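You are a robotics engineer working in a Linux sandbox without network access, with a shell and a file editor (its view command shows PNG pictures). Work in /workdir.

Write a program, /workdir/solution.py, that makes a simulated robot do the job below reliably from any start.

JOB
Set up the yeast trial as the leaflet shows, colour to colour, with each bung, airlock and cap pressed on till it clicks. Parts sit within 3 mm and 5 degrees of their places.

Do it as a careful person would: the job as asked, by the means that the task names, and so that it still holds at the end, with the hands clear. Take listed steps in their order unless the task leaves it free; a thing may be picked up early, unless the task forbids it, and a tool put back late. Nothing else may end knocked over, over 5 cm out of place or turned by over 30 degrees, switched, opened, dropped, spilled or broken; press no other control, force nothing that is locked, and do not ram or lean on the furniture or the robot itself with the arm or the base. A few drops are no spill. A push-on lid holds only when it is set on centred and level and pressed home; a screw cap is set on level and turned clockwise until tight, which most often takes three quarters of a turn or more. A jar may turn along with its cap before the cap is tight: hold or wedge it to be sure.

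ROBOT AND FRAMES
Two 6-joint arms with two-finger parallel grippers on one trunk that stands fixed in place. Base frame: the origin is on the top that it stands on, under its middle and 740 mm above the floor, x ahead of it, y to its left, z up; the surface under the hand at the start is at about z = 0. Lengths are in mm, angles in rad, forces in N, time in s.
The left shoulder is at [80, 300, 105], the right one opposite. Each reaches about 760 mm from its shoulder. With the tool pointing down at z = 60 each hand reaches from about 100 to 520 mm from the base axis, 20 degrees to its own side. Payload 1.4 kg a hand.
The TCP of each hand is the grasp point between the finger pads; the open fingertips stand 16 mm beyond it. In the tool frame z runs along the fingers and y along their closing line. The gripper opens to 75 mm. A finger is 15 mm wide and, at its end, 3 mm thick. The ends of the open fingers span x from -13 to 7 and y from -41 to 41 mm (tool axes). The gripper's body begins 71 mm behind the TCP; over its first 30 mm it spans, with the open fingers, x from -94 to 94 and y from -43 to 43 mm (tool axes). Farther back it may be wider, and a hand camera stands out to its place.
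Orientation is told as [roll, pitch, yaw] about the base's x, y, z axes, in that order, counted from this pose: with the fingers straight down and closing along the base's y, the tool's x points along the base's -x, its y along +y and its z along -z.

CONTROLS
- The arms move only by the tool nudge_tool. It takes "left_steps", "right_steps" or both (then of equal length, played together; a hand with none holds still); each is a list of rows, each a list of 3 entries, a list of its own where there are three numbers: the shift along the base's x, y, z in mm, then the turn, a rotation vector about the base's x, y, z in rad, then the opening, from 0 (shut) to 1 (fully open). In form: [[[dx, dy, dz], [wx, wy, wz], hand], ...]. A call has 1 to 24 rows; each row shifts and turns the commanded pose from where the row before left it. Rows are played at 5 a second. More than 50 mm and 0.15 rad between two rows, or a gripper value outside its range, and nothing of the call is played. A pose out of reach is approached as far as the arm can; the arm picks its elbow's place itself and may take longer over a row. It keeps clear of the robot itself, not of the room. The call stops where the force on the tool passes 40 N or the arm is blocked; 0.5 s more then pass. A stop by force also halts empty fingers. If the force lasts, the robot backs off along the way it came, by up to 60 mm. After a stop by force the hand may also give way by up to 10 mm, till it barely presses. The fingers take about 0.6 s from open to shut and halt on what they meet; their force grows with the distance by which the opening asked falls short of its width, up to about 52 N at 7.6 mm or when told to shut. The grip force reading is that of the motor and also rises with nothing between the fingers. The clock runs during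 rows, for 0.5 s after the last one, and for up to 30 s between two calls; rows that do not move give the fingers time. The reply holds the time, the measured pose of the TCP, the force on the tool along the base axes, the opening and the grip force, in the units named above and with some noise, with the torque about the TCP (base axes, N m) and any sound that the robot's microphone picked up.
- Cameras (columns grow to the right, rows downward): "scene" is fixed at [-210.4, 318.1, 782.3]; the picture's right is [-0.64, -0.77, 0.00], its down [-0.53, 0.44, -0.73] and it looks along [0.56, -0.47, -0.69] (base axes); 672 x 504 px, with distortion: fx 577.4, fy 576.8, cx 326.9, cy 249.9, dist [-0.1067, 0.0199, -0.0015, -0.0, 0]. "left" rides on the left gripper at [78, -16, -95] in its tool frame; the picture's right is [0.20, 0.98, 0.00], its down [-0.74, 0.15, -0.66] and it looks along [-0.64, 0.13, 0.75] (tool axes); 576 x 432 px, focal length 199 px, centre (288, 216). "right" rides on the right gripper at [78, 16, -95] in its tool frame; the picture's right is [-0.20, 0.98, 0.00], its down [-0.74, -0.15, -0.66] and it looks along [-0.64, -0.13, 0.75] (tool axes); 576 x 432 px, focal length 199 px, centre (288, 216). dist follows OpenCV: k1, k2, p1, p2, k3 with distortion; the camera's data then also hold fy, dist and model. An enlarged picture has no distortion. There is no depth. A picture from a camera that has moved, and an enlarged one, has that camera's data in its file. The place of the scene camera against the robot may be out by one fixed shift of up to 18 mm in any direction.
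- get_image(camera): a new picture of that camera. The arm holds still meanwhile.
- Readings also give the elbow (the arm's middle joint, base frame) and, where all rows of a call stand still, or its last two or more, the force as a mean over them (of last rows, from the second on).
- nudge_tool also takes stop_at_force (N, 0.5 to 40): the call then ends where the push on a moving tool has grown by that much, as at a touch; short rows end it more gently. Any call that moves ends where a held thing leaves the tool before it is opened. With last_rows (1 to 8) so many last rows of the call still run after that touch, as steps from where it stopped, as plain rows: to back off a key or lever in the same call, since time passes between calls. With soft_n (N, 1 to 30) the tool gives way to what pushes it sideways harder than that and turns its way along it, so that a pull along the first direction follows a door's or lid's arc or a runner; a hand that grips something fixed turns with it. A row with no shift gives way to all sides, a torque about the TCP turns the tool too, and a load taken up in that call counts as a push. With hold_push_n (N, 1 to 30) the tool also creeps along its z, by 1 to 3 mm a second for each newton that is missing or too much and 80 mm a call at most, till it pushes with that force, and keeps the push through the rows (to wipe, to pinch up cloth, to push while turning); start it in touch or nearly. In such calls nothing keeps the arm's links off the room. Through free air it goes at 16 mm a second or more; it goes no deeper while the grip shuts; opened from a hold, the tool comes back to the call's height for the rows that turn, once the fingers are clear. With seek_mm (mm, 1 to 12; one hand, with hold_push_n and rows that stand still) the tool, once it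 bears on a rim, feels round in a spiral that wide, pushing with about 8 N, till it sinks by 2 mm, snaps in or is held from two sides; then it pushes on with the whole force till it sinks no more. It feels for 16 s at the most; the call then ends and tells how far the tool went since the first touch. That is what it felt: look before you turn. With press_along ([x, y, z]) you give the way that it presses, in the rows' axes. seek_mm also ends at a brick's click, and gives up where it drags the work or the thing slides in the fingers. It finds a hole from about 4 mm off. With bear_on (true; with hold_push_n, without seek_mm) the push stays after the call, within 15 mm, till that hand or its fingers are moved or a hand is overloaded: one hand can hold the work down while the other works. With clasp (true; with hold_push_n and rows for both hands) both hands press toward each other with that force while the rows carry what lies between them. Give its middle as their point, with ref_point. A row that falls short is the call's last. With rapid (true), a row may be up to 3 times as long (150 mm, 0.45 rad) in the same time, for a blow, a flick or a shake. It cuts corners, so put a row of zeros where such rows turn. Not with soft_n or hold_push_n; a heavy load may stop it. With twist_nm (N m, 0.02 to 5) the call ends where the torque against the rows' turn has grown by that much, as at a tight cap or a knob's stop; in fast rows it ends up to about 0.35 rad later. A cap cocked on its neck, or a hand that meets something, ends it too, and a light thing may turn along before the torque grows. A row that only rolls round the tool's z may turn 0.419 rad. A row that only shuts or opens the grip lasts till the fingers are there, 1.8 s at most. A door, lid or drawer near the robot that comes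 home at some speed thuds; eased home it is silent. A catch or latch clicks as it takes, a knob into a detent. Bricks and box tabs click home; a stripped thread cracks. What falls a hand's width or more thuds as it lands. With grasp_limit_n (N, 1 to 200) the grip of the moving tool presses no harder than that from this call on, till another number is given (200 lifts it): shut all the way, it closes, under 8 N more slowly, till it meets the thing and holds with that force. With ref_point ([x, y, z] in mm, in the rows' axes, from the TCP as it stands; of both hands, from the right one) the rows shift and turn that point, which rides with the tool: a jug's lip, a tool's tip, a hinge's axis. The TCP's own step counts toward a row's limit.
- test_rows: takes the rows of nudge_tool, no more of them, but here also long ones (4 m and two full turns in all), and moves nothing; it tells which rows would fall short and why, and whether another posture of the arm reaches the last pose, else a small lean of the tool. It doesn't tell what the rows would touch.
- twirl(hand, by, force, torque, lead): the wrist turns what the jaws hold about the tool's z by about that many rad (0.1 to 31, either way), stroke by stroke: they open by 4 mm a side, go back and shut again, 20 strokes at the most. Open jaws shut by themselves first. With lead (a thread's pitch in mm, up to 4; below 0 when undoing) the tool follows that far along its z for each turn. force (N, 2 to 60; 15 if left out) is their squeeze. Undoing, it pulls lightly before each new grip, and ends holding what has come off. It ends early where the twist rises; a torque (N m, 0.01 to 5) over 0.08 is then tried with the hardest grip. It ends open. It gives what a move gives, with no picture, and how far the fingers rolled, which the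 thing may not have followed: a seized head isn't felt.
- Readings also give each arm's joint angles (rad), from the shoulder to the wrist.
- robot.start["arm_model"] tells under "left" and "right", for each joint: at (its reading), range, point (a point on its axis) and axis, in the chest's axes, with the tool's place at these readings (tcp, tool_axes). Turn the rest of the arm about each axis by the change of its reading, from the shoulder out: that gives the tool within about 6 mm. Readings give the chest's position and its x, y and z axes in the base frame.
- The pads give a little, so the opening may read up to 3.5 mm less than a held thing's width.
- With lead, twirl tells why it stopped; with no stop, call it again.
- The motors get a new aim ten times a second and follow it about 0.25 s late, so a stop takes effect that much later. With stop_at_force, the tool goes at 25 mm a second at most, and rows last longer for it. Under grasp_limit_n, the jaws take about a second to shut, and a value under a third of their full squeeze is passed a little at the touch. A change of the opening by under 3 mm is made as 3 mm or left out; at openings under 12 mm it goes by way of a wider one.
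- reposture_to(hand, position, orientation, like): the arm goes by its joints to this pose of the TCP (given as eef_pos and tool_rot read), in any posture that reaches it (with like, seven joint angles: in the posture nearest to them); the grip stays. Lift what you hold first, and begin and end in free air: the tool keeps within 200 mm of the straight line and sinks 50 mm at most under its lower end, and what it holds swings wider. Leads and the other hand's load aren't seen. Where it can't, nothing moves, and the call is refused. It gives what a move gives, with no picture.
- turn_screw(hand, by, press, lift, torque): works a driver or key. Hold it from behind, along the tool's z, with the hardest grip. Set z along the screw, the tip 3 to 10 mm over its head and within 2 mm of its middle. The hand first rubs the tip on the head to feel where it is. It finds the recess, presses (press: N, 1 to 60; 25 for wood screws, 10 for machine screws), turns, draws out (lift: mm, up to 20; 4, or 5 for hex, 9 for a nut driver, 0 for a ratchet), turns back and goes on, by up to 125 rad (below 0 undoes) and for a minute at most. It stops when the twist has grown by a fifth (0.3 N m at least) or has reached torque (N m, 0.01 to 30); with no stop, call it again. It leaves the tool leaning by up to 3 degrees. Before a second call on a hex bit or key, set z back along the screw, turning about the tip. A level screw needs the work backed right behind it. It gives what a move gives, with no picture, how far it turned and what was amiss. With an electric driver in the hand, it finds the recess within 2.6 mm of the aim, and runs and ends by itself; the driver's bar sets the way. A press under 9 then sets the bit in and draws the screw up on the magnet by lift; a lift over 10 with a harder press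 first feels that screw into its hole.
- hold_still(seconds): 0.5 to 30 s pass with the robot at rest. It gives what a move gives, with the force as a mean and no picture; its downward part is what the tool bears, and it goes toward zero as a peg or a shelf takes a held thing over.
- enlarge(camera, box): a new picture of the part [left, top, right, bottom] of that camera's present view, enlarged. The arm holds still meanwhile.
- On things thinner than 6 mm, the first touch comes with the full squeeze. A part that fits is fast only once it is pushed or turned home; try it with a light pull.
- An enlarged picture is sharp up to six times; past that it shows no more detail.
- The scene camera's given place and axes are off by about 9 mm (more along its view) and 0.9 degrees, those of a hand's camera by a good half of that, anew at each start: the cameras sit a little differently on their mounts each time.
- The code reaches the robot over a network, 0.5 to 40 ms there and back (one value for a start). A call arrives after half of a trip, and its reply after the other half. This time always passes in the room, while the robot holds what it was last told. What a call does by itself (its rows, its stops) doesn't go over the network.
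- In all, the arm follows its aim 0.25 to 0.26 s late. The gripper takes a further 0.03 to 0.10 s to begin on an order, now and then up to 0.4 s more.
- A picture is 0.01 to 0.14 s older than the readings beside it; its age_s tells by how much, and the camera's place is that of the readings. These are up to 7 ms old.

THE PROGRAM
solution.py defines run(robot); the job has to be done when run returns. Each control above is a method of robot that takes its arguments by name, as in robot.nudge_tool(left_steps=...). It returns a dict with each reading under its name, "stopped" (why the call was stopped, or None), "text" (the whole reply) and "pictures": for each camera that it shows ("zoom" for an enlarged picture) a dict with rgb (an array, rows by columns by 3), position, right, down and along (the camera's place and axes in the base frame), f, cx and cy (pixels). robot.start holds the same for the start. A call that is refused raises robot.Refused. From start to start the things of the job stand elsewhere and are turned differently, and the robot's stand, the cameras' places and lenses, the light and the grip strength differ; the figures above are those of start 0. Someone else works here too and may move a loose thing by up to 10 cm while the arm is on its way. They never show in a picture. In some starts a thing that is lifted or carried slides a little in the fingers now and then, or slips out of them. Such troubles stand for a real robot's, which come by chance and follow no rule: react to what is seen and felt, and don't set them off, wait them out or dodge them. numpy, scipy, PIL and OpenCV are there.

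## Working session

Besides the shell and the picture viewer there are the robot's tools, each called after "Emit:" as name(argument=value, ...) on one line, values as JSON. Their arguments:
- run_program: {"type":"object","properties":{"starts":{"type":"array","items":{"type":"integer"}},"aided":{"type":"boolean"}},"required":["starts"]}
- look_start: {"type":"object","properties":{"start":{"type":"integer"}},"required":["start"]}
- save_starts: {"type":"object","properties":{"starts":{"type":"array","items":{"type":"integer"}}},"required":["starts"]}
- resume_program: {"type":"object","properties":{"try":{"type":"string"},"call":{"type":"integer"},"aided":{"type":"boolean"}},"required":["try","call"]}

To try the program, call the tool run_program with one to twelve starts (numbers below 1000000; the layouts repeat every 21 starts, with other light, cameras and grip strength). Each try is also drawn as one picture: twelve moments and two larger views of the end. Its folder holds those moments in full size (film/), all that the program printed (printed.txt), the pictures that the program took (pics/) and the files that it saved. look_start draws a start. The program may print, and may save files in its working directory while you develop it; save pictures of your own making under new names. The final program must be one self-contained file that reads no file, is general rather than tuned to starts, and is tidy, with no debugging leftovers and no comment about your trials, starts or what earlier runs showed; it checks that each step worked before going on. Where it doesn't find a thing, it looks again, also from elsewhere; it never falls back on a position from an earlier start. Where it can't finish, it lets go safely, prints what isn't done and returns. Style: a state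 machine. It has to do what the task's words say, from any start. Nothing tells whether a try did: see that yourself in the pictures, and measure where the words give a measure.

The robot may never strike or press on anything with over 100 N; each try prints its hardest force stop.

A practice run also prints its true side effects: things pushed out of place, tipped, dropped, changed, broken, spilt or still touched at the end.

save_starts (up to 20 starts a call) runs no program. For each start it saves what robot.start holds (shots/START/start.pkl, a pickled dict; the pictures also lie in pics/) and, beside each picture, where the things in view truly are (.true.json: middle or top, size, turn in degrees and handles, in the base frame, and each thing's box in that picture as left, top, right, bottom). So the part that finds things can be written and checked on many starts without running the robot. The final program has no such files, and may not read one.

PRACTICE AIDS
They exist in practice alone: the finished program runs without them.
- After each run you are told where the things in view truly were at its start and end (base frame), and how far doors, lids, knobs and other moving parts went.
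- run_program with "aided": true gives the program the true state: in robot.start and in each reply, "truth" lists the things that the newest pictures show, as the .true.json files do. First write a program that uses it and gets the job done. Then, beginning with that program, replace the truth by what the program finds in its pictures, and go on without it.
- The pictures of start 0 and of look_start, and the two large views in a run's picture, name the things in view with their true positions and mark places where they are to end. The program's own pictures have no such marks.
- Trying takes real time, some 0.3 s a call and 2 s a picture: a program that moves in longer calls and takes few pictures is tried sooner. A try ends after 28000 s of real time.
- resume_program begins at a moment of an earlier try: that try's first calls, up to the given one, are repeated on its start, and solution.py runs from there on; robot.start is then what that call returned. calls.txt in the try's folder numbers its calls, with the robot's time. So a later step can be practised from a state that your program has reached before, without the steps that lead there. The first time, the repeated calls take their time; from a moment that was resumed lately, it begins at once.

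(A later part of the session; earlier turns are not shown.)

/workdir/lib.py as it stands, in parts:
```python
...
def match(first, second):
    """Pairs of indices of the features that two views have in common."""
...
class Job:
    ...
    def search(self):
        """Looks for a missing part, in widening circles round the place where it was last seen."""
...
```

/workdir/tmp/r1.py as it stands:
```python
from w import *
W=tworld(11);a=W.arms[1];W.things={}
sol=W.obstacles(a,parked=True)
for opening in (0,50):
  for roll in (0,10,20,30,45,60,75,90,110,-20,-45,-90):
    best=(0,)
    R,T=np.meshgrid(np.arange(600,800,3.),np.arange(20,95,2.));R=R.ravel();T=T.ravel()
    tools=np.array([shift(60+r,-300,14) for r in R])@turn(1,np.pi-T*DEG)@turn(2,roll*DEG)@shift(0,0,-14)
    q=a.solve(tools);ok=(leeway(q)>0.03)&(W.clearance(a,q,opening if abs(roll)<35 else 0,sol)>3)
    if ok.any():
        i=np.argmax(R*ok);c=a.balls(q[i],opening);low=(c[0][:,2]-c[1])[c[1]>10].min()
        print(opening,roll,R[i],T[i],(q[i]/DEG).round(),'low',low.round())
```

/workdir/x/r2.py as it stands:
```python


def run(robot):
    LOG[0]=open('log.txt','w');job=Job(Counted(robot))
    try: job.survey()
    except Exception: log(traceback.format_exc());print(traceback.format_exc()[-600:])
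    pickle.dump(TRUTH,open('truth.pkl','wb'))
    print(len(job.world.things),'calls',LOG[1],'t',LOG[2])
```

```bash
cd /workdir && cat x/dev.py | head -80; cat x/r1.py; cat tmp/g3.py; grep -h "measure" runs/046_start3150/log.txt | head -20
```

```text
import pickle,time,os,traceback
np.set_printoptions(precision=1,suppress=True,linewidth=220)
LOG=[None,0,0.0];TRACE=[];SHOTS=[];TRUTH={}
def log(*a):
    a=[round(float(x),2) if isinstance(x,(float,np.floating)) else x for x in a]
    if LOG[0] is None: print(*a)
    else: print(f'[{LOG[1]} {LOG[2]:.0f}s]',*a,file=LOG[0],flush=True)
def trace(g,arm,r):
    LOG[2]=r['time_s']
    TRACE.append(dict(n=LOG[1],arm=arm.name,aim=arm.aim,reading=arm.reading,f=arm.force,m=r[arm.name+'_moment'],w=arm.width,gf=r[arm.name+'_gripper_force'],t=r['time_s'],held=str(arm.held)))
def raw(v):
    R=v.reported
    return dict(arm=v.arm.name,pic=dict(png=cv2.imencode('.png',v.rgb)[1],f=v.focal,cx=v.centre[0],cy=v.centre[1],position=R[:3,3],right=R[:3,0],down=R[:3,1],along=R[:3,2]),heading=v.backlash/DRAG,reading=v.reading,width=v.opening,other=v.other[1:])
def cooked(r,arms):
    a=arms[r['arm']=='right'];o=arms[r['arm']=='left'];a.reading,a.width=r['reading'],r['width'];a.angles=a.motor_angles(a.reading)
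    a.heading=r.get('heading',np.zeros(6));v=View(a,dict(r['pic'],rgb=cv2.imdecode(r['pic']['png'],1)));v.other=(o,*r['other']);return v
def crop(thing,v,size=300,pose=None,tint=True,reach=3):
    pose=thing.pose if pose is None else pose
    P,N=outline(thing,pose,v)
    if len(P)==0: return np.zeros((size,size,3),'u1')
    px,dep=v.project(P);q=np.clip(px,0,v.size);c=(q.min(0)+q.max(0))/2;h=np.ptp(q,axis=0).max()*.7+4;s=size/2/h
    M=np.array([[s,0,size/2-(c[0]-.5)*s],[0,s,size/2-(c[1]-.5)*s]]);img=cv2.warpAffine(v.rgb[...,::-1],M,(size,size),flags=cv2.INTER_CUBIC)
    if tint: m=cv2.warpAffine(v.tinted(thing.colour)*255,M,(size,size))>127;img[cv2.morphologyEx(m.astype('u1'),cv2.MORPH_GRADIENT,np.ones((2,2)))>0]=(255,255,0)
    off=find_edges(v,thing.colour,px,N,max(1.5,reach*v.focal/dep.mean()));seen=v.shows(P,past_hand=thing is not v.arm.held)
    for p,n,o,k in zip(px,N,off,seen):
        cv2.circle(img,((p-c)*s+size/2).astype(int).tolist(),1,(0,255,0) if k else (0,90,0),-1)
        if o==o and k: cv2.circle(img,((p+n*o-c)*s+size/2).astype(int).tolist(),1,(255,0,255),-1)
    return img
def shot(tag,thing,v,pose,score,blockers=()):
    if v is None: return
    os.makedirs('fits',exist_ok=True)
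    im=cv2.resize(crop(thing,v,300,pose,tint=False),(340,255)) if thing.kind=='rack' else wire(thing,v,pose,255,blockers)
    cv2.putText(im,f'{LOG[1]} {thing} {score:.2f}',(2,12),0,.45,(255,255,255),1);cv2.imwrite(f'fits/{LOG[1]:04d}_{tag}_{thing.kind}.jpg',im)
    h=v.arm.held
    pickle.dump(dict(tag=tag,kind=thing.kind,colour=thing.colour,prior=thing.pose,pose=pose,score=score,blockers=list(blockers),held=thing is h,load=h and (h.kind,h.colour,h.pose),views=[raw(v)],truth=dict(TRUTH)),open(f'fits/{LOG[1]:04d}_{tag}_{thing.kind}.pkl','wb'))
class Counted:
    def __init__(s,robot): s.r=robot;s.start=robot.start;s.Refused=robot.Refused
    def __getattr__(s,n):
        def f(**k):
            LOG[1]+=1;r=getattr(s.r,n)(**k)
            for l in r['text'].split('\n'):
                if any(w in l.lower() for w in ('click','thud','sound','heard','crack')): log('SOUND',l[:200])
            T=r.get('truth')
            if T:
                for t in (T['things'] if isinstance(T,dict) else T): TRUTH[t['name'].replace('trial ','').replace('dust ','')]=dict(t,n=LOG[1])
            return r
        return f
def tr(p):
    t=TRUTH.get(str(p))
    return '' if not t else f"T{LOG[1]-t['n']}:{t['centre']} tilt {t['tilt']} yaw {t['yaw']}"
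def ctr(p,pose=None):
    pose=p.pose if pose is None else pose
    return f"{(pose@[0,0,p.shape.height/2,1])[:3]} lean {lean(pose)/DEG:.1f}"
def save_state(job,name):
    W=job.world
    pickle.dump(dict(n=LOG[1],arms=[{k:v for k,v in vars(a).items() if k!='held'} for a in W.arms],things={k:vars(t) for k,t in W.things.items()},wells=W.wells,extra={k:v for k,v in vars(W).items() if k in ('known',)}),open(name,'wb'))
def load_world(name):
    d=pickle.load(open(name,'rb'));arms=[]
    for v in d['arms']:
        a=Arm.__new__(Arm);a.heading=np.zeros(6);a.push=0.0;a.barred=[];vars(a).update(v,held=None);arms.append(a)
    W=World(arms);W.things={k:Thing(**v) for k,v in d['things'].items()};W.wells=d['wells']
    if abs(list(W.wells.values())[0][1,3])+abs(list(W.wells.values())[1][1,3])>1e-6: W.wells={k:shift(round((inverse(W.things['cork rack'].pose)@w)[0,3]),0,WELL_FLOOR) for k,w in W.wells.items()}
    W.doubt=0;LOG[1]=d['n']
    return W
def resumed(robot,name):
    W=load_world(name);pics={h:dict(position=[0,0,0],right=[1,0,0],down=[0,1,0],along=[0,0,1]) for h in ('left','right')}
    r=Counted(robot);n=LOG[1];r.start=dict(r.hold_still(seconds=.5),pictures=pics);job=Job(r);job.world=job.rig.world=W;job.rig.arms=W.arms
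    for a in W.arms: a.update(r.start)
    job.survey=lambda:State.CHOOSE
    return job
def wire(thing,v,pose,size=400,blockers=()):
    P,N,_=wireframe(thing,pose,v,blockers);img=cv2.resize(v.rgb[...,::-1],(size*4//3,size),interpolation=cv2.INTER_AREA);s=size/v.size[1]
    if len(P):
        o,S=edge_strengths(v,P,N,3);S=(S*(np.abs(o)<.35)).max(1)
        for p,k in zip(v.project(P)[0],S): cv2.circle(img,((p*s-.5)*16).astype(int).tolist(),20,(0,255,0) if k>.4 else (255,0,255),-1,cv2.LINE_AA,4)
    return img


def run(robot):
    LOG[0]=open('log.txt','w');opts=open('/workdir/resume.txt').read().split() if robot.start['time_s']>0 else []
    job=resumed(robot,opts[0]) if opts else Job(Counted(robot))
    if len(opts)>1:
        choose=job.choose
        def limited():
            s=choose()
            return State.DONE if s is State.APPROACH and job.part.kind not in opts[1:] else s
        job.choose=limited
    try: job.run()
    except Exception: log(traceback.format_exc());print(traceback.format_exc()[-600:])
    pickle.dump(TRACE,open('trace.pkl','wb'))
    print('home',sum(p.home for p in job.world.parts()),'snaps',job.rig.snaps,'troubles',job.tries['troubles'],'calls',LOG[1],'t',LOG[2])
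exec(open('tmp/g2.py').read().split("t=W.things['blue airlock']")[0])
air=W.things['blue airlock'];bung=W.things['blue bung'];ims=[]
def B(t): return [s for o in W.things.values() if o is not t and o.kind not in('leaflet','cap') and str(o)!='red airlock' for s in o.solids(2*(o.kind not in KINDS))]
v=view(564,33);a.held=air
best=None
for dz in (25,35,45,55):
    air.pose=shift(0,0,dz)@W.seat(air);p,e=align(air,v,JUST_SET,np.eye(3),B(air));print(dz,e,ctr(air,p))
    if best is None or e>best[0]: best=(e,p)
air.pose=best[1];grasp=inverse(air.pose)@a.tool();ims.append(wire(air,v,air.pose,255,B(air)))
for n in (569,572,575,578,581):
    v=view(n,33);air.pose=a.tool()@inverse(grasp)
    p,e=align(bung,v,IN_STACK,np.eye(3),B(bung));P,_,s=wireframe(bung,p,v,B(bung))
    print(n,round(e,2),coloured_share(bung,p,v,B(bung)),len(P),round(s,2),ctr(bung,p),(p[:3,2]/DEG).round(1)[:2],'air',ctr(air),(air.pose[:3,2]/DEG).round(1)[:2])
    ims.append(wire(bung,v,p,255,B(bung)));bung.pose=p
    px=v.project(apply(p,rings(*sum(bung.shape.profile,[]))))[0];print('   box',(px.min(0)+px.max(0))/2-v.size/2,v.focal/v.project(bung.middle)[1])
sheet(ims,3)
[177 284s]    measure red airlock 0.5 0.96 1.0 [ 214.2 -270.1   12.6] lean 90.7 d [ 1.2  1.4 -3.9] 
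[180 286s]    measure red airlock 0.58 0.96 1.0 [ 214.7 -270.4   14.1] lean 92.6 d [ 0.4 -0.3  2.9] 
[190 296s]    measure red airlock 0.62 0.98 1.0 [ 217.8 -269.4   67.1] lean 90.6 d [-1.4  0.2  0.6] 
[195 306s]    measure red airlock 0.6 0.98 1.0 [341.3  61.8  42.5] lean 90.3 d [-0.   0.3  0.2] 
[203 312s]    measure red airlock 0.54 1.0 1.0 [343.7  66.8  13.5] lean 92.9 d [ 3.6  6.7 -1.3] 
[210 324s]    measure blue cap 0.67 1.0 1.0 [ 142.5 -386.3    7.2] lean 0.3 d [ 0.   0.6 -0.8] 
[213 326s]    measure blue cap 0.67 1.0 1.0 [ 143.1 -386.6    7.5] lean 0.3 d [ 0.6 -0.3  0.3] 
[221 335s]    measure blue cap 0.71 1.0 1.0 [ 145.9 -385.7   60.5] lean 0.3 d [-1.1 -0.7  0.9] 
[228 348s]    measure blue cap 0.74 1.0 1.0 [160.9  30.9  31.8] lean 0.5 d [-0.2 -0.1 -0.2] 
[236 354s]    measure blue cap 0.73 1.0 1.0 [159.1  28.3   8.2] lean 0.2 d [-0.9 -1.7  0.2] 
[241 362s]    measure red bottle 0.62 0.73 1.0 [ 462.3 -103.8   63.7] lean 0.5 d [ 1.2 -0.6 -0.4] 
[244 364s]    measure red bottle 0.62 0.81 1.0 [ 462.6 -102.4   64. ] lean 0.6 d [0.5 1.6 0.3] 
[254 375s]    measure red bottle 0.65 0.81 1.0 [ 440.7 -110.   109.2] lean 1.5 d [-2.  -1.   0.2] 
[257 378s]    measure red bottle 0.63 0.79 1.0 [ 371.3 -107.9  122.6] lean 1.1 d [ 0.3  0.3 -0.3] 
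[268 390s]    measure red bottle 0.63 0.81 1.0 [ 372.2 -104.4  107.8] lean 0.2 d [0.3 0.  0.2] 
[278 399s]    measure red bottle 0.63 0.68 0.94 [ 370.4 -105.1   72.2] lean 0.2 d [-1.9 -0.5  0. ] 
[283 404s]    measure yellow bottle 0.65 0.71 1.0 [ 187.4 -104.4   64.5] lean 0.2 d [0.1 0.1 0.5] 
[286 406s]    measure yellow bottle 0.62 0.77 1.0 [ 188.3 -104.    64.4] lean 0.4 d [ 1.1  0.6 -0.1] 
[294 414s]    measure yellow bottle 0.65 0.79 1.0 [ 177.  -116.7  112.3] lean 0.7 d [-1.7 -0.7 -0.3] 
[297 419s]    measure yellow bottle 0.6 0.79 1.0 [ 361.9 -202.3  123.5] lean 1.7 d [0.1 0.8 0.2] 
```

```bash
cd /workdir && cat m/h_robot.py m/a_head.py
```

```text
# ---------------------------------------------------------------- moving and looking

STROKE, STROKE_PACE = 16.0, 2.0  # the length of a fine move, and of each of its rows


class Rig:
    """The robot's controls in terms of the calibrated arms."""

    def __init__(self, robot):
        self.robot = robot
        self.arms = [Arm(name, robot.start) for name in ('left', 'right')]
        self.world = World(self.arms)
        self.snaps = 0

    def call(self, control, **arguments):
        """Uses one of the robot's controls, and listens for parts that snap home."""
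        try:
            reply = getattr(self.robot, control)(**arguments)
        except self.robot.Refused as refusal:
            raise Trouble(f'a call was refused: {refusal}') from refusal
        self.snaps += any('snap' in line or 'click' in line
                          for line in reply['text'].splitlines() if line.startswith('heard'))
        return reply

    def nudge(self, arm, steps, **options):
        """Plays one call's rows. Tells whether all of them were played."""
        reply = self.call('nudge_tool', **arm.rows(steps), **options)
        for each in self.arms:
            each.update(reply)
        self.reply = reply  # DEV
        trace(self, arm, reply)  # DEV
        if reply['stopped'] or re.search('measured one|out of reach', reply['text']):
            log('STOP', reply['stopped'], [k for k in reply if k not in self.robot.start and 'mean' not in k and 'allow' not in k])  # DEV
            arm.aim, arm.heading = arm.reading, np.zeros(6)
            return False
        return True

    def ask(self, arm, aims):
        """Makes sure that the robot will take the arm through these poses."""
        verdict = self.call('test_rows', **arm.rows(difference(aims[:-1], aims[1:])))['text']
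        if short := re.search(r'fall short: rows? ([\d, ]*\d)', verdict):
            log('BARRED', arm.name, len(aims), verdict[:230], arm.motor_angles(aims[int(short[1].split(',')[0])]) / DEG)  # DEV
            arm.barred += [arm.motor_angles(aims[int(row)]) for row in short[1].split(',')]
            raise Barred(f'the {arm.name} arm would fall short')

    def play(self, arm, readings, ask=True, **options):
        """Commands these poses in turn. Tells whether all of them were played."""
        aims = [arm.aim]
        for reading in readings:
            start, step = aims[-1], difference(aims[-1], reading)
            count = int(max(length(step[:3]) / 49, length(step[3:]) / 0.148)) + 1
            aims += [moved(start, step * (k + 1) / count) for k in range(count)]
        for first in range(0, len(aims) - 1, 24):
            some = np.array(aims[first:first + 25])
            if ask:
                self.ask(arm, some)
            for aim in some[1:]:
                arm.command(aim)
            if not self.nudge(arm, difference(some[:-1], some[1:]), **options):
                return False
        return True

    def sweep(self, arm, postures, pace=1.0):
        """Goes through the postures, easing into and out of each."""
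        path = [arm.angles]
        for goal in postures:
            start = path[-1]
            trail = arm.motor_pose(np.linspace(start, goal, 9))
            steps = difference(trail[:-1], trail[1:])
            size = 8 * max(length(steps[:, :3]).max() / 48, length(steps[:, 3:]).max() / 0.145)
            share = np.linspace(0, 1, int(1.3 * size / pace) + 3)[1:, None]
            share -= 0.3 * np.sin(2 * np.pi * share) / (2 * np.pi)
            path += [*(start + (goal - start) * share), goal]
        if not self.play(arm, arm.motor_pose(np.array(path[1:]))):
            raise Trouble(f'the {arm.name} arm was stopped on its way')

    def travel(self, arm, goal):
        for _ in range(4):
            postures = self.world.route(arm, goal, max(arm.opening, arm.width))
            if postures is None:
                break
            with suppress(Barred):
                return self.sweep(arm, postures, 0.7 if arm.held else 1.0)
        raise Trouble(f'the {arm.name} arm finds no free way')

    def follow(self, arm, postures, lag=None, **options):
        """Goes through nearby postures. Tells whether nothing stopped the arm.

        The commands run ahead by lag, or else by as much as the joints are likely to trail.
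        """
        if not leeway(postures).min() > -3 * DEG:
            raise Trouble(f'the {arm.name} arm cannot reach there')
        if lag is None:
            turning = np.abs(postures[-1] - arm.angles) > DRAG / 2
            heading = np.sign(np.diff([arm.angles, *postures], axis=0))
            lag = arm.lag() + turning * DRAG * (heading - arm.heading)
        aims = postures + lag - yielding(postures, arm.push)
        return self.play(arm, arm.motor_pose(np.clip(aims, LOWER, UPPER)), **options)

    def glide(self, arm, tool, step=10.0, **options):
        """Moves the tool straight to a true pose, by this many millimetres a row."""
        start = arm.tool()
        change = difference(start, tool)
        count = int(max(length(change[:3]) / step, length(change[3:]) / (0.008 * step))) + 1
        poses = np.array([moved(start, change * (k + 1) / count) for k in range(count)])
        return self.follow(arm, arm.solve(poses), **options)

    def creep(self, arm, step):
        """Goes on from the end of a stroke, at its pace."""
        return self.glide(arm, shift(step) @ arm.tool(), STROKE_PACE, lag=arm.lag())

    def stroke(self, arm, goal, way=UP, gain=1.0):
        """Backs off along a way, and brings the tool or its load to a true pose at a steady pace.

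        Friction ends all such strokes alike, so each makes good what the one before it missed.
        """
        grasp = arm.grasp if arm.held else np.eye(4)
        start = arm.tool() @ inverse(grasp)
        step = difference(start, goal)
        step[3:] *= length(step[3:]) > 1.2 * DEG
        back = np.r_[STROKE / 2, STROKE:-1:-STROKE_PACE]
        postures = arm.solve(np.array([shift(each * way) for each in back])
                             @ moved(start, gain * step) @ grasp)
        postures[:, 0] -= 4 * BACKLASH[0] * back / STROKE
        if not self.follow(arm, postures, arm.lag()):
            raise Trouble(f'the {arm.name} hand met something')

    def bear(self, arm, tool, push, lag):
        """Pushes down with this force from a true pose, or from where the tool is if that is lower.

        No other call comes between two pushes, since only the reply to a move tells of sounds.
        """
        arm.push = push
        tool = shift(min(0, arm.tool()[2, 3] - tool[2, 3]) * UP) @ tool
        return self.follow(arm, arm.solve(tool[None]), lag, ask=False)

    def settle(self, arm, tool, way=UP, within=1.5):
        """Brings the empty hand to a true pose, unless something holds the arm up."""
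        free = self.glide(arm, tool, 5)
        if not free or (arm.force[2] > 4.5 and difference(arm.tool(), tool)[2] < -5.5):
            arm.barred.append(arm.solve(tool))
            raise Trouble(f'the {arm.name} arm met something')
        first = difference(arm.tool(), tool); tries = 0  # DEV
        for gain in (1, 1, 0.5):
            if length(difference(arm.tool(), tool)[:3]) > within + 2 * (arm.angles[2] < STRAIGHT):
                self.stroke(arm, tool, way, gain)
                tries += 1  # DEV
        log('   settle', first[:3], first[3:] / DEG, tries, difference(arm.tool(), tool) / [1, 1, 1, DEG, DEG, DEG])  # DEV

    def set_fingers(self, arm, opening, **options):
        arm.opening = min(opening, OPEN)
        self.nudge(arm, np.zeros((1, 6)), **options)

    def parked(self, arm):
        return np.abs(arm.angles - arm.rest).max() < 0.1

    def park(self, arm):
        if not self.parked(arm):
            self.travel(arm, arm.rest)

    def look(self, arm):
        picture = self.call('get_image', camera=arm.name)['pictures'][arm.name]
        return View(arm, picture, self.world.other(arm))

    def tour(self, arm, targets, count, distance, facing=UP):
        """Views of the targets from as many of this number of postures as the arm gets to."""
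        views = []
        self.park(self.world.other(arm))
        for posture in self.world.viewpoints(arm, targets, count, distance, facing):
            with suppress(Trouble):
                self.travel(arm, posture)
                views.append(self.look(arm))
        return views

    def zoom(self, arm, points):
        """An enlarged view of the points, or None where they lie outside the picture."""
        lens = View(arm, WIDE)
        pixels = lens.project(points[lens.shows(points, past_hand=False)])[0]
        if len(pixels) < len(points) / 2:
            return None
        low, high = pixels.min(0), pixels.max(0)
        half = lens.size / 2 * np.clip(((high - low + 24) / lens.size).max() * 1.1, 1 / 6, 0.9)
        middle = np.clip((low + high) / 2, half, lens.size - half)
        box = np.r_[middle - half, middle + half].round().astype(int).tolist()
        picture = self.call('enlarge', camera=arm.name, box=box)['pictures']['zoom']
        return View(arm, picture, self.world.other(arm))

"""Set up the yeast trial: bottles into the rack, then bungs, airlocks and dust caps.

The hand cameras survey the table and calibrate both arms. A state machine then takes the
parts one at a time: it plans a grasp, looks, grips, looks again, sets the part on its seat,
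presses it home and checks the result.
"""
import itertools
import re
from collections import Counter
from contextlib import suppress
from copy import copy
from dataclasses import dataclass, replace
from enum import Enum, auto

import cv2
import numpy as np
from scipy import sparse
from scipy.ndimage import gaussian_filter1d, grey_opening, maximum_filter1d
from scipy.sparse.csgraph import connected_components
from scipy.spatial.distance import cdist
from scipy.spatial.transform import Rotation

DEG = np.pi / 180
UP = np.array([0.0, 0.0, 1.0])


class Trouble(Exception):
    """A step did not go as it should."""


class Barred(Trouble):
    """A move was not made, because the robot would not have played it to its end."""


# ---------------------------------------------------------------- rigid motions

def shift(*xyz):
    pose = np.eye(4)
    pose[:3, 3] = np.ravel(xyz)
    return pose


def turn(axis, angle):
    """Turns about axis 0, 1 or 2, for one angle or an array of them."""
    angle = np.asarray(angle, float)
    pose = np.tile(np.eye(4), angle.shape + (1, 1))
    i, j = (axis + 1) % 3, (axis + 2) % 3
    pose[..., i, i] = pose[..., j, j] = np.cos(angle)
    pose[..., j, i], pose[..., i, j] = np.sin(angle), -np.sin(angle)
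    return pose


def motion(step):
    """The pose of a shift step[:3] and a rotation vector step[3:]."""
    pose = shift(step[:3])
    pose[:3, :3] = Rotation.from_rotvec(step[3:]).as_matrix()
    return pose


def moved(pose, step):
    """The pose shifted, and turned about its own origin, along the base's axes."""
    result = motion(step)
    result[:3, :3] = result[:3, :3] @ pose[:3, :3]
    result[:3, 3] += pose[:3, 3]
    return result


def difference(start, end):
    """The step that moved() needs to get from start to end."""
    rotation = end[..., :3, :3] @ np.swapaxes(start[..., :3, :3], -1, -2)
    return np.concatenate([end[..., :3, 3] - start[..., :3, 3],
                           Rotation.from_matrix(rotation).as_rotvec()], -1)


def apply(pose, points):
    return points @ np.swapaxes(pose[..., :3, :3], -1, -2) + pose[..., None, :3, 3]


def inverse(pose):
    return np.linalg.inv(pose)


def length(vectors):
    return np.linalg.norm(vectors, axis=-1)


def unit(vectors):
    return vectors / np.maximum(length(vectors), 1e-9)[..., None]


def upended(axis):
    """A rotation that takes z to the given direction."""
    return turn(2, np.arctan2(axis[1], axis[0])) @ turn(1, np.arccos(np.clip(axis[2], -1, 1)))


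def lean(pose):
    """The angle between a pose's z and the vertical."""
    return np.arccos(np.clip(pose[..., 2, 2], -1, 1))


def respun(pose, like):
    """The pose turned about its own z, till it is as near as it can be to another."""
    m = pose[:3, :3].T @ like[:3, :3]
    return pose @ turn(2, np.arctan2(m[1, 0] - m[0, 1], m[0, 0] + m[1, 1]))


# ---------------------------------------------------------------- solids

def solid(pose, half, radius=0.0, padding=0.0):
    """A box with rounded upright edges, as one row of numbers; a drum is such a box too."""
    return np.r_[pose[:3, 3], pose[:3, :3].ravel(), half, radius, padding]


def gaps(centres, radii, solids):
    """For each set of balls, the narrowest gap to the solids; wide gaps are only bounded."""
    solids = np.array(solids)
    points, radii = centres.reshape(-1, 3), np.broadcast_to(radii, centres.shape[:-1]).ravel()
    sizes = length(solids[:, 12:15] + solids[:, 15:16] * (0.71, 0.71, 0)) + solids[:, 16]
    table = cdist(points, solids[:, :3]) - sizes - radii[:, None]
    i, k = np.nonzero(table < 30)
    near = solids[k]
    local = np.einsum('ni,nij->nj', points[i] - near[:, :3], near[:, 3:12].reshape(-1, 3, 3))
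    x, y, z = (np.abs(local) - near[:, 12:15]).T
    across = (np.hypot(np.maximum(x, 0), np.maximum(y, 0)) + np.minimum(np.maximum(x, y), 0)
              - near[:, 15])
    table[i, k] = (np.hypot(np.maximum(across, 0), np.maximum(z, 0))
                   + np.minimum(np.maximum(across, z), 0) - near[:, 16] - radii[i])
    return table.reshape(len(centres), -1).min(1)


def rod(start, end, radius, padding):
    start, end = np.array(start, float), np.array(end, float)
    return solid(shift((start + end) / 2) @ upended(unit(end - start)),
                 (0, 0, length(end - start) / 2), radius, padding)
```

```bash
cd /workdir && cat > tmp/q1.py <<'EOF'
import re,glob,numpy as np,collections
rows=collections.defaultdict(list)
for f in sorted(glob.glob('runs/04[3-6]_*/log.txt')):
    st=None;part=None
    for l in open(f):
        m=re.match(r'\[(\d+) \d+s\] ([A-Z_]+) ?(.*)',l)
        if m and m[2] not in('SOUND','STOP','BARRED','TROUBLE'): st,part=m[2],m[3].strip()
        m=re.search(r'measure (\w+) (\w+) ([\d.]+) ([\d.]+) ([\d.]+) \[.*?\] lean ([\d.]+)',l)
        if m and st in('LINE_UP','CHECK','LOOSEN'):
            own=f'{m[1]} {m[2]}'==part
            rows[st,m[2],own].append((float(m[3]),float(m[4]),float(m[5]),float(m[6])))
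for k,v in sorted(rows.items()):
    v=np.array(v);print(k,len(v),'edges',np.percentile(v[:,0],[1,10,50]).round(2),'insight',np.percentile(v[:,2],[1,10,25,50]).round(2),'lean',np.percentile(v[:,3],[50,90,99,100]).round(1))
    for lo,hi in((0,.3),(.3,.5),(.5,.7),(.7,1.1)):
        s=(v[:,2]>=lo)&(v[:,2]<hi)
        if s.sum() and k[0]=='LINE_UP' and not k[2]: print('     ',lo,hi,s.sum(),np.percentile(v[s,3],[50,90,100]).round(1),np.percentile(v[s,0],[0,10,50]).round(2))
EOF
./py tmp/q1.py; cat tmp/g2.py; cat m/j_grasp.py
```

```text
('CHECK', 'airlock', True) 88 edges [0.36 0.42 0.57] insight [0.48 0.54 0.7  0.82] lean [ 0.7 90.3 91.1 92.9]
('CHECK', 'bottle', False) 22 edges [0.51 0.58 0.64] insight [0.61 0.62 0.63 0.68] lean [0.2 0.3 0.4 0.4]
('CHECK', 'bottle', True) 65 edges [0.49 0.52 0.65] insight [0.58 0.7  0.78 0.93] lean [0.2 0.4 0.5 0.5]
('CHECK', 'bung', False) 3 edges [0.87 0.88 0.91] insight [0.5  0.53 0.56 0.63] lean [0.3 0.8 0.9 0.9]
('CHECK', 'bung', True) 89 edges [0.85 0.9  0.94] insight [0.92 0.93 0.94 0.95] lean [ 0.5  3.9  9.4 10.2]
('CHECK', 'cap', True) 73 edges [0.67 0.7  0.76] insight [1. 1. 1. 1.] lean [0.4 0.7 1.2 1.2]
('LINE_UP', 'airlock', False) 227 edges [0.35 0.44 0.53] insight [0.67 0.72 0.73 0.75] lean [0.9 1.4 2.1 2.1]
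      0.5 0.7 7 [0.6 1.6 2. ] [0.41 0.46 0.51]
      0.7 1.1 220 [0.9 1.4 2.1] [0.34 0.44 0.53]
('LINE_UP', 'airlock', True) 146 edges [0.42 0.49 0.57] insight [0.82 0.97 1.   1.  ] lean [0.9 2.  2.9 4.3]
('LINE_UP', 'bottle', False) 207 edges [0.5  0.58 0.66] insight [0.8  0.84 0.86 0.88] lean [0.2 0.3 0.4 0.5]
      0.7 1.1 207 [0.2 0.3 0.5] [0.46 0.58 0.66]
('LINE_UP', 'bottle', True) 139 edges [0.5  0.58 0.65] insight [1. 1. 1. 1.] lean [0.9 2.9 3.5 3.6]
('LINE_UP', 'bung', False) 249 edges [0.77 0.88 0.95] insight [0.23 0.5  0.69 0.77] lean [0.6 1.7 2.5 2.6]
      0 0.3 18 [0.6 2.  2.1] [0.86 0.89 0.92]
      0.3 0.5 6 [0.8 1.5 2.1] [0.85 0.86 0.88]
      0.5 0.7 51 [0.6 1.6 2.3] [0.86 0.88 0.94]
      0.7 1.1 174 [0.7 1.6 2.6] [0.75 0.88 0.95]
('LINE_UP', 'bung', True) 141 edges [0.59 0.68 0.83] insight [0.65 0.67 0.71 0.72] lean [0.6 1.  1.8 2.9]
('LINE_UP', 'cap', True) 138 edges [0.66 0.69 0.72] insight [1. 1. 1. 1.] lean [0.8 1.5 2.3 2.9]
('LOOSEN', 'airlock', False) 2 edges [0.38 0.4  0.46] insight [0.77 0.77 0.77 0.78] lean [1.9 2.1 2.2 2.2]
('LOOSEN', 'bottle', False) 9 edges [0.61 0.62 0.68] insight [0.68 0.7  0.72 0.76] lean [1.2 1.7 2.2 2.3]
('LOOSEN', 'bung', False) 2 edges [0.92 0.92 0.92] insight [0.24 0.29 0.38 0.52] lean [0.1 0.1 0.1 0.1]
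from w import *
from PIL import Image
run='047_start4201'
W=load_world(f'runs/{run}/state.pkl');a=W.arms[1]
def view(n,width=40):
    f=f'runs/{run}/pics/{n}_zoom.json';P=json.load(open(f));P['rgb']=np.array(Image.open(f[:-4]+'png').convert('RGB'))
    a.reading=camera_pose(P)@inverse(a.mount);a.width=width;a.angles=a.motor_angles(a.reading);return View(a,P,None)
for c in COLOURS:
    for k in KINDS:
        p=W.things.setdefault(f'{c} {k}',Thing(k,c,np.eye(4)));p.pose=W.seat(p)
t=W.things['blue airlock'];p0=t.pose.copy();print(ctr(t))
ims=[]
for n in (597,783,786,833,885,939,987):
    v=view(n,40 if n>600 else 48);t.pose=p0
    cap=Thing('cap','blue',a.tool()@inverse(shift(0,0,10)@turn(1,np.pi-30*DEG)@shift(-1,0,-12)))
    B=[s for o in W.things.values() if o is not t and o.kind!='leaflet' and str(o)!='blue cap' for s in o.solids()]+(cap.solids() if n>600 else [])
    for sp in (IN_STACK,JUST_SET):
        p,e=align(t,v,sp,np.eye(3),B);print(n,round(e,2),ctr(t,p),(p[:3,2]/DEG).round(1)[:2],coloured_share(t,p,v,B))
    ims.append(wire(t,v,p,255,B))
    # centre of the zoom box tells where the program expected it
    px=v.project(apply(p,rings(*sum(t.shape.profile,[]))))[0];print('   box',px.min(0),px.max(0),(px.min(0)+px.max(0))/2-v.size/2,v.focal/v.project(t.middle)[1])
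sheet(ims,4)

# ---------------------------------------------------------------- choosing grasps

SPIN = 6 * DEG
SPINS = turn(2, np.arange(60) * SPIN)
HOVER = 8.0                        # how far over its seat a part is first lined up
WIDE_GAP, NARROW_GAP = 22.0, 14.0  # how much wider than a part the fingers take and leave it
BITE = 3.6                         # how far the pads must overlap a part
DETOUR_COST = 6.0                  # of putting a part down on the way, to take it anew
DEAD_END_COST = 99.0               # of putting it where it cannot be seated from in one move


@dataclass
class Grasps:
    """Tool poses in a part's frame: before the fingers shut, and once they have turned it."""
    before: np.ndarray
    after: np.ndarray
    costs: np.ndarray
    width: float
    gap: float = WIDE_GAP

    def shut(self, costs):
        return replace(self, before=self.after, costs=costs)


def grasps(arm, part, grips, width, gap=WIDE_GAP, tilt_step=10, skews=(0,), cost=0.0):
    """The ways in which the hand fits round a part at these grips; the first grips cost least."""
    choices = list(itertools.product(enumerate(grips), range(-180, 180, tilt_step), skews))
    before, after = (np.array([shift(0, 0, height) @ turn(0, share * skew * DEG)
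                               @ turn(1, np.pi - tilt * DEG) @ shift(-x, 0, -z)
                               for (_, (height, x, z)), tilt, skew in choices]) for share in (1, 0))
    costs = np.array([cost + 0.6 * rank + abs(skew) / 12 for (rank, _), _, skew in choices])

    def room(poses, wider):
        hand = arm.hand_balls(width + wider)
        return gaps(apply(poses, hand[:, :3]), hand[:, 3], part.at(np.eye(4)).solids())

    fits = (room(before, gap) > 2) & (room(after, 2) > 0) & (room(after, -12) < -BITE)
    return Grasps(before[fits], after[fits], costs[fits], width, gap)


def firm_grasps(arm, part):
    return grasps(arm, part, part.shape.grips, part.shape.width)


def stretched_grasps(arm, part):
    """Sets of grasps that reach farther, and are only good for bringing a part nearer."""
    skews = (0, -12, 12, -24, 24) if part.kind == 'airlock' else (0,)
    return [grasps(arm, part, grips, width, NARROW_GAP + 2, 2, skews, 3 + 2 * rank)
            for rank, (width, *grips) in enumerate(part.shape.far_grips)]


@dataclass
class Stance:
    """A pose of the tool at a part, and the direction in which the open hand leaves it."""
    cost: float
    arm: Arm
    tool: np.ndarray
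    way: np.ndarray
    grasp: np.ndarray
    width: float
    opening: float


class Stances:
    """The ways in which an arm can 'take', 'leave' or 'seat' a part in one pose."""

    def __init__(self, world, arm, part, pose, role, choices):
        self.world, self.arm, self.role = world, arm, role
        self.part, self.pose, self.grasps = part, pose, choices
        self.opening = choices.width + (choices.gap if role == 'take' else NARROW_GAP)
        self.solids = world.obstacles(arm, [part], parked=True)
        useful = np.isfinite(choices.costs)
        self.tools = pose @ SPINS @ choices.before[:, None]
        angles, slant = np.full(self.tools.shape[:2] + (6,), np.nan), np.abs(self.tools[..., 2, 1])
        angles[useful] = arm.solve(self.tools[useful])
        valid = (leeway(angles) > 0.04) & (slant < 0.6 + 0.1 * world.daring)
        angles = angles[valid]
        room = world.clearance(arm, angles, self.opening, self.solids) + world.daring
        push = max(3, part.shape.force * (role == 'seat'))
        self.costs, self.ways = np.full(valid.shape, np.inf), {}
        crowding = np.interp(room, (-1, 3, 6, 12, 25), (12, 3.3, 1.7, 0.8, 0.4), left=np.inf)
        self.costs[valid] = (crowding + 0.2 / leeway(angles) + 10 * slant[valid]
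                             + length(yielding(angles, push) * (6, 6, 6, 6, 12, 12)))
        whims = world.random.uniform(0, min(world.setbacks[str(part)], 3), len(choices.costs))
        self.costs += (choices.costs + whims)[:, None]  # after a setback, other grasps get a turn
        if role == 'seat':
            ahead = [np.roll(np.isfinite(self.costs), k, 1)
                     for k in range(int(part.shape.twist / SPIN) + 1)]
            self.costs += 1.7 * SPIN * (~np.logical_and.accumulate(ahead)).sum(0)

    def elsewhere(self, pose, role):
        """The stances in another pose of the part, with the grasps that are of use in this one."""
        choices = self.grasps.shut(np.where(np.isfinite(self.costs.min(1)), 0, np.inf))
        return Stances(self.world, self.arm, self.part, pose, role, choices)

    def best(self, index):
        """The cheapest stance with one grasp that can also be reached and left, or None."""
        grasp = self.grasps.after[index]
        while np.isfinite(self.costs[index].min()):
            key = (index, self.costs[index].argmin())
            if key not in self.ways:
                self.ways[key] = self.way(self.tools[key], grasp)
            if self.ways[key] is not None:
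                return Stance(self.costs[key], self.arm, self.tools[key], self.ways[key], grasp,
                              self.grasps.width, self.opening)
            self.costs[key] = np.inf
        return None

    def cheapest(self):
        """The cheapest stance with any of the grasps, or None."""
        while np.isfinite(least := self.costs.min(initial=np.inf)):
            stance = self.best(self.costs.min(1).argmin())
            if stance and stance.cost <= least:
                return stance
        return None

    def way(self, tool, grasp):
        """The direction in which the hand comes and goes, or None where it has no room."""
        world, arm, part = self.world, self.arm, self.part
        seating = self.role == 'seat'
        if self.role != 'take':
            rise = np.linspace(0, part.shape.sinks * seating + HOVER + STROKE, 5)
            postures = arm.solve(np.array([shift(each * UP) @ tool for each in rise]))
            if leeway(postures).min() < 0.03:
                return None
        if seating:
            room = world.clearance(arm, postures, self.opening, self.solids) + world.daring - 2
        else:
            room = world.way_out(arm, tool, self.grasps.width, self.solids, (part, grasp))[1]
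        if room.min() < 1:
            return None
        solids = self.solids + part.at(self.pose).solids()
        way, room = world.way_out(arm, tool, self.opening, solids)
        return way if room.min() > 1 else None


# ---------------------------------------------------------------- planning moves

@dataclass
class Move:
    """A plan to take a part with one arm and to 'seat', 'refit' or 'leave' it at a goal."""
    cost: float
    part: Thing
    take: Stance
    goal: np.ndarray
    role: str


def cheapest(choices):
    return min(filter(None, choices), key=lambda choice: choice.cost, default=None)


def pair_up(take, leave):
    """The cheapest move that has the same grasp in both poses, or None."""
    while True:
        totals = take.costs.min(1) + leave.costs.min(1)
        index = totals.argmin()
        if np.isinf(totals[index]):
            return None
        start, end = take.best(index), leave.best(index)
        if start and end and start.cost + end.cost <= totals[index]:
            return Move(totals[index], take.part, start, leave.pose, leave.role)


def roomy_spots(world, part):
    """Free spots on the table: between the arms, and then part of the way there from a far part."""
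    solids = TRUNK + [each for thing in world.things.values() for each in thing.solids()
                      if all(thing is not arm.held for arm in world.arms)]
    spots = np.array(list(itertools.product(range(160, 701, 30), range(-450, 451, 30), [0.0])))
    room = gaps(spots[:, None] + 15 * UP, 0, solids)
    foot = min((arm.foot[:3, 3] for arm in world.arms), key=lambda foot: length(foot - part.middle))
    gain = length((part.middle - foot)[:2]) - length((spots - foot)[:, :2])
    between = (spots[:, 0] < 470) & (np.abs(spots[:, 1]) < 370)
    nearer = ~between & (gain > 50)
    for allowed, ideal, count in ((between, (300, 0, 0), 8), (nearer, part.middle, 4)):
        worth = np.minimum(room, 100) - 0.15 * length(spots - ideal)
        allowed = allowed & (room > 58)
        for _ in range(count):
            if allowed.any():
                spot = spots[allowed][worth[allowed].argmax()]
                allowed &= length(spots - spot) > 110
                yield spot


def resting_places(world, part):
    """Poses on roomy spots: as the part should lie, and else as it does lie.

    A part that is upside down is turned over in two moves, so it should lie on its side.
    """
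    lying = part.kind == 'airlock' or (part.kind != 'bottle' and lean(part.pose) > 135 * DEG)
    tilts = [lying * np.pi / 2]
    if abs(lean(part.pose) - tilts[0]) > 20 * DEG and not any(arm.held for arm in world.arms):
        tilts.append(lean(part.pose))
    for spot, tilt in itertools.product(roomy_spots(world, part), tilts):
        for yaw in range(0, 360, 30) if np.sin(tilt) > 0.2 else (0,):
            attitude = turn(2, yaw * DEG) @ turn(1, tilt)
            pose = shift(spot) @ attitude @ shift(0, 0, -part.shape.height / 2)
            yield shift(0, 0, -resting_height(part.shape, pose)) @ pose


def in_the_way(world, part):
    """The loose parts that lie where a part is to go."""
    seated = part.at(world.seat(part))
    return [other for other in world.parts()
            if not other.home and other is not part and seated.gap_to(other.solids()) < 2]


def firm_stances(world, part, pose, role):
    """For each arm, the stances with a firm grasp of a part in a pose."""
    return [Stances(world, arm, part, pose, role, firm_grasps(arm, part)) for arm in world.arms]


def plan_seating(world, part):
    """The move that brings a part to its seat, or takes hold of it there if it is not yet home."""
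    if in_the_way(world, part):
        return None
    seat = world.seat(part)
    role = 'take' if np.isinf(world.gap(part)) else 'seat'
    takes = firm_stances(world, part, part.pose, role)
    if role == 'take':
        return cheapest(pair_up(take, take.elsewhere(seat, 'seat')) for take in takes)
    stance = cheapest(take.cheapest() for take in takes)
    return stance and Move(0.0, part, stance, seat, 'refit')


def ways_to_take(world, part):
    """Sets of stances at a part; with stretched grasps where the firm ones are poor."""
    takes = firm_stances(world, part, part.pose, 'take')
    firm = cheapest(take.cheapest() for take in takes)
    if not firm or firm.cost > DETOUR_COST:
        takes += [Stances(world, arm, part, part.pose, 'take', choices)
                  for arm in world.arms for choices in stretched_grasps(arm, part)]
    return [take for take in takes if take.cheapest()]


def plan_detour(world, part):
    """A move to a resting place; if it can be, to one from which the part can later be seated."""
    takes, later, moves = ways_to_take(world, part), world.foreseen(part), []
    seats = firm_stances(later, part, later.seat(part), 'seat')
    for pose in resting_places(world, part):
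        first = cheapest(pair_up(take, take.elsewhere(pose, 'leave')) for take in takes)
        if first:
            second = cheapest(pair_up(seat.elsewhere(pose, 'take'), seat) for seat in seats)
            rest = second.cost if second else DEAD_END_COST
            moves.append(replace(first, cost=DETOUR_COST + first.cost / 2 + rest))
        if sum(move.cost < DEAD_END_COST for move in moves) >= (8 if lean(pose) > DEG else 2):
            break
    return cheapest(moves)


def plan_vacating(world, part):
    """A detour for a part that lies in another one's seat."""
    return cheapest(plan_detour(world, other) for other in in_the_way(world, part))


def plan_clearing(world, part):
    """A detour for a neighbour that keeps the hand from a part."""
    others = [other for other in world.parts() if other is not part and not other.home]
    for other in sorted(others, key=lambda other: length(other.middle - part.middle))[:4]:
        cleared = copy(world)
        cleared.things = {name: thing for name, thing in world.things.items() if thing is not other}
        if plan_detour(cleared, part) and (move := plan_detour(world, other)):
            return move
    return None


def plan_ahead(world, part):
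    """A move that helps a part which would be hard to seat from where it is when its turn comes."""
    later = world.foreseen(part)
    direct = plan_seating(later, part)
    if in_the_way(later, part) or (direct and direct.cost < 2 * DETOUR_COST):
        return None
    move = cheapest([direct, plan_detour(world, part)]) or plan_clearing(world, part)
    return None if move is direct else move
```

```bash
cd /workdir && cp -r m tmp/m_bak13 && cat tmp/w.py | head -30; cat py; ls runs/046_start3150/fits | head -8; ls runs/046_start3150/fits | wc -l; cat tmp/c4.py
```

```text
from dv import *
def tworld(s):
    T=truth(s);st=pickle.load(open(f'shots/{s}/start.pkl','rb'));arms=[Arm(h,st) for h in ('left','right')]
    W=World(arms);W.doubt=0
    for a in arms: a.angles=a.rest.copy()
    for n,t in T.items():
        c=np.array(t['centre']);k=n.split()
        if k[0] in COLOURS:
            h=SHAPES[k[1]].height
            W.things[n]=Thing(k[1],k[0],shift(c)@turn(2,t['yaw']*DEG)@turn(1,-t['tilt']*DEG)@shift(0,0,-h/2))
    t=T['airlock stand'];W.things['wood stand']=Thing('stand','wood',shift(*t['centre'][:2],0)@turn(2,t['yaw']*DEG))
    ry=t['yaw'];sc=np.array(t['centre'][:2]);t=T.get('leaflet',dict(yaw=-90,centre=[670,-200,133]));y=t['yaw']
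    W.things['white leaflet']=Thing('leaflet','white',shift(t['centre'])@turn(2,(y+90)*DEG)@shift(-18,0,0)@turn(1,LEAFLET_LEAN-np.pi/2))
    y=ry;c={-90:sc+(-80,290),-45:sc+(-262,148),0:(400,70)}.get(int(y))
    r=W.things['cork rack']=Thing('rack','cork',shift(*c,0)@turn(2,y*DEG))
    W.wells={c:shift(x,0,WELL_FLOOR) for c,x in zip(COLOURS,(-95,0,95))}
    return W
if __name__=='__main__':
    for s in range(20):
        T=truth(s);print(s,len(T),T.get('leaflet',{}).get('yaw'),T.get('leaflet',{}).get('centre'),T.get('airlock stand',{}).get('centre'),sorted({f'{c} {k}' for c in COLOURS for k in KINDS}-set(T)))
    for s in (0,8,11):
        f=pickle.load(open(f'runs/008_start{s}/found.pkl','rb'))[2]
        print(s,[(t.kind,t.pose[:3,3].round(),np.degrees(np.arctan2(t.pose[1,1 if t.kind=='leaflet' else 0],t.pose[0,1 if t.kind=='leaflet' else 0])).round()) for t in f[:3]])
#!/bin/bash
cd /workdir && python3 build.py && OMP_NUM_THREADS=1 OPENBLAS_NUM_THREADS=1 PYTHONPATH=/workdir:/workdir/tmp:$PYTHONPATH python3 "$@"
0177_m_airlock.jpg
0177_m_airlock.pkl
0180_m_airlock.jpg
0180_m_airlock.pkl
0190_m_airlock.jpg
0190_m_airlock.pkl
0195_m_airlock.jpg
0195_m_airlock.pkl
282
from r2 import *
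d,a0,b0=sys.argv[1],int(sys.argv[2]),int(sys.argv[3])
W=load_world(f'runs/{d}/{sys.argv[4] if len(sys.argv)>4 else "state"}.pkl');T=pickle.load(open(f'runs/{d}/trace.pkl','rb'))
for t in T:
    if a0<=t['n']<=b0:
        a=W.arms[t['arm']=='right'];q=a.motor_angles(t['reading']);c,r=a.balls(q[None],t['w'])
        near=[(str(th),round(float(gaps(c,r,th.solids())[0]))) for th in W.things.values() if gaps(c,r,th.solids())[0]<20]
        print(t['n'],t['arm'][0],round(t['t']),q/DEG,(a.motor_angles(t['aim'])-q)/DEG,a.tool(q)[:3,3].round(),t['f'].round(),near)
```

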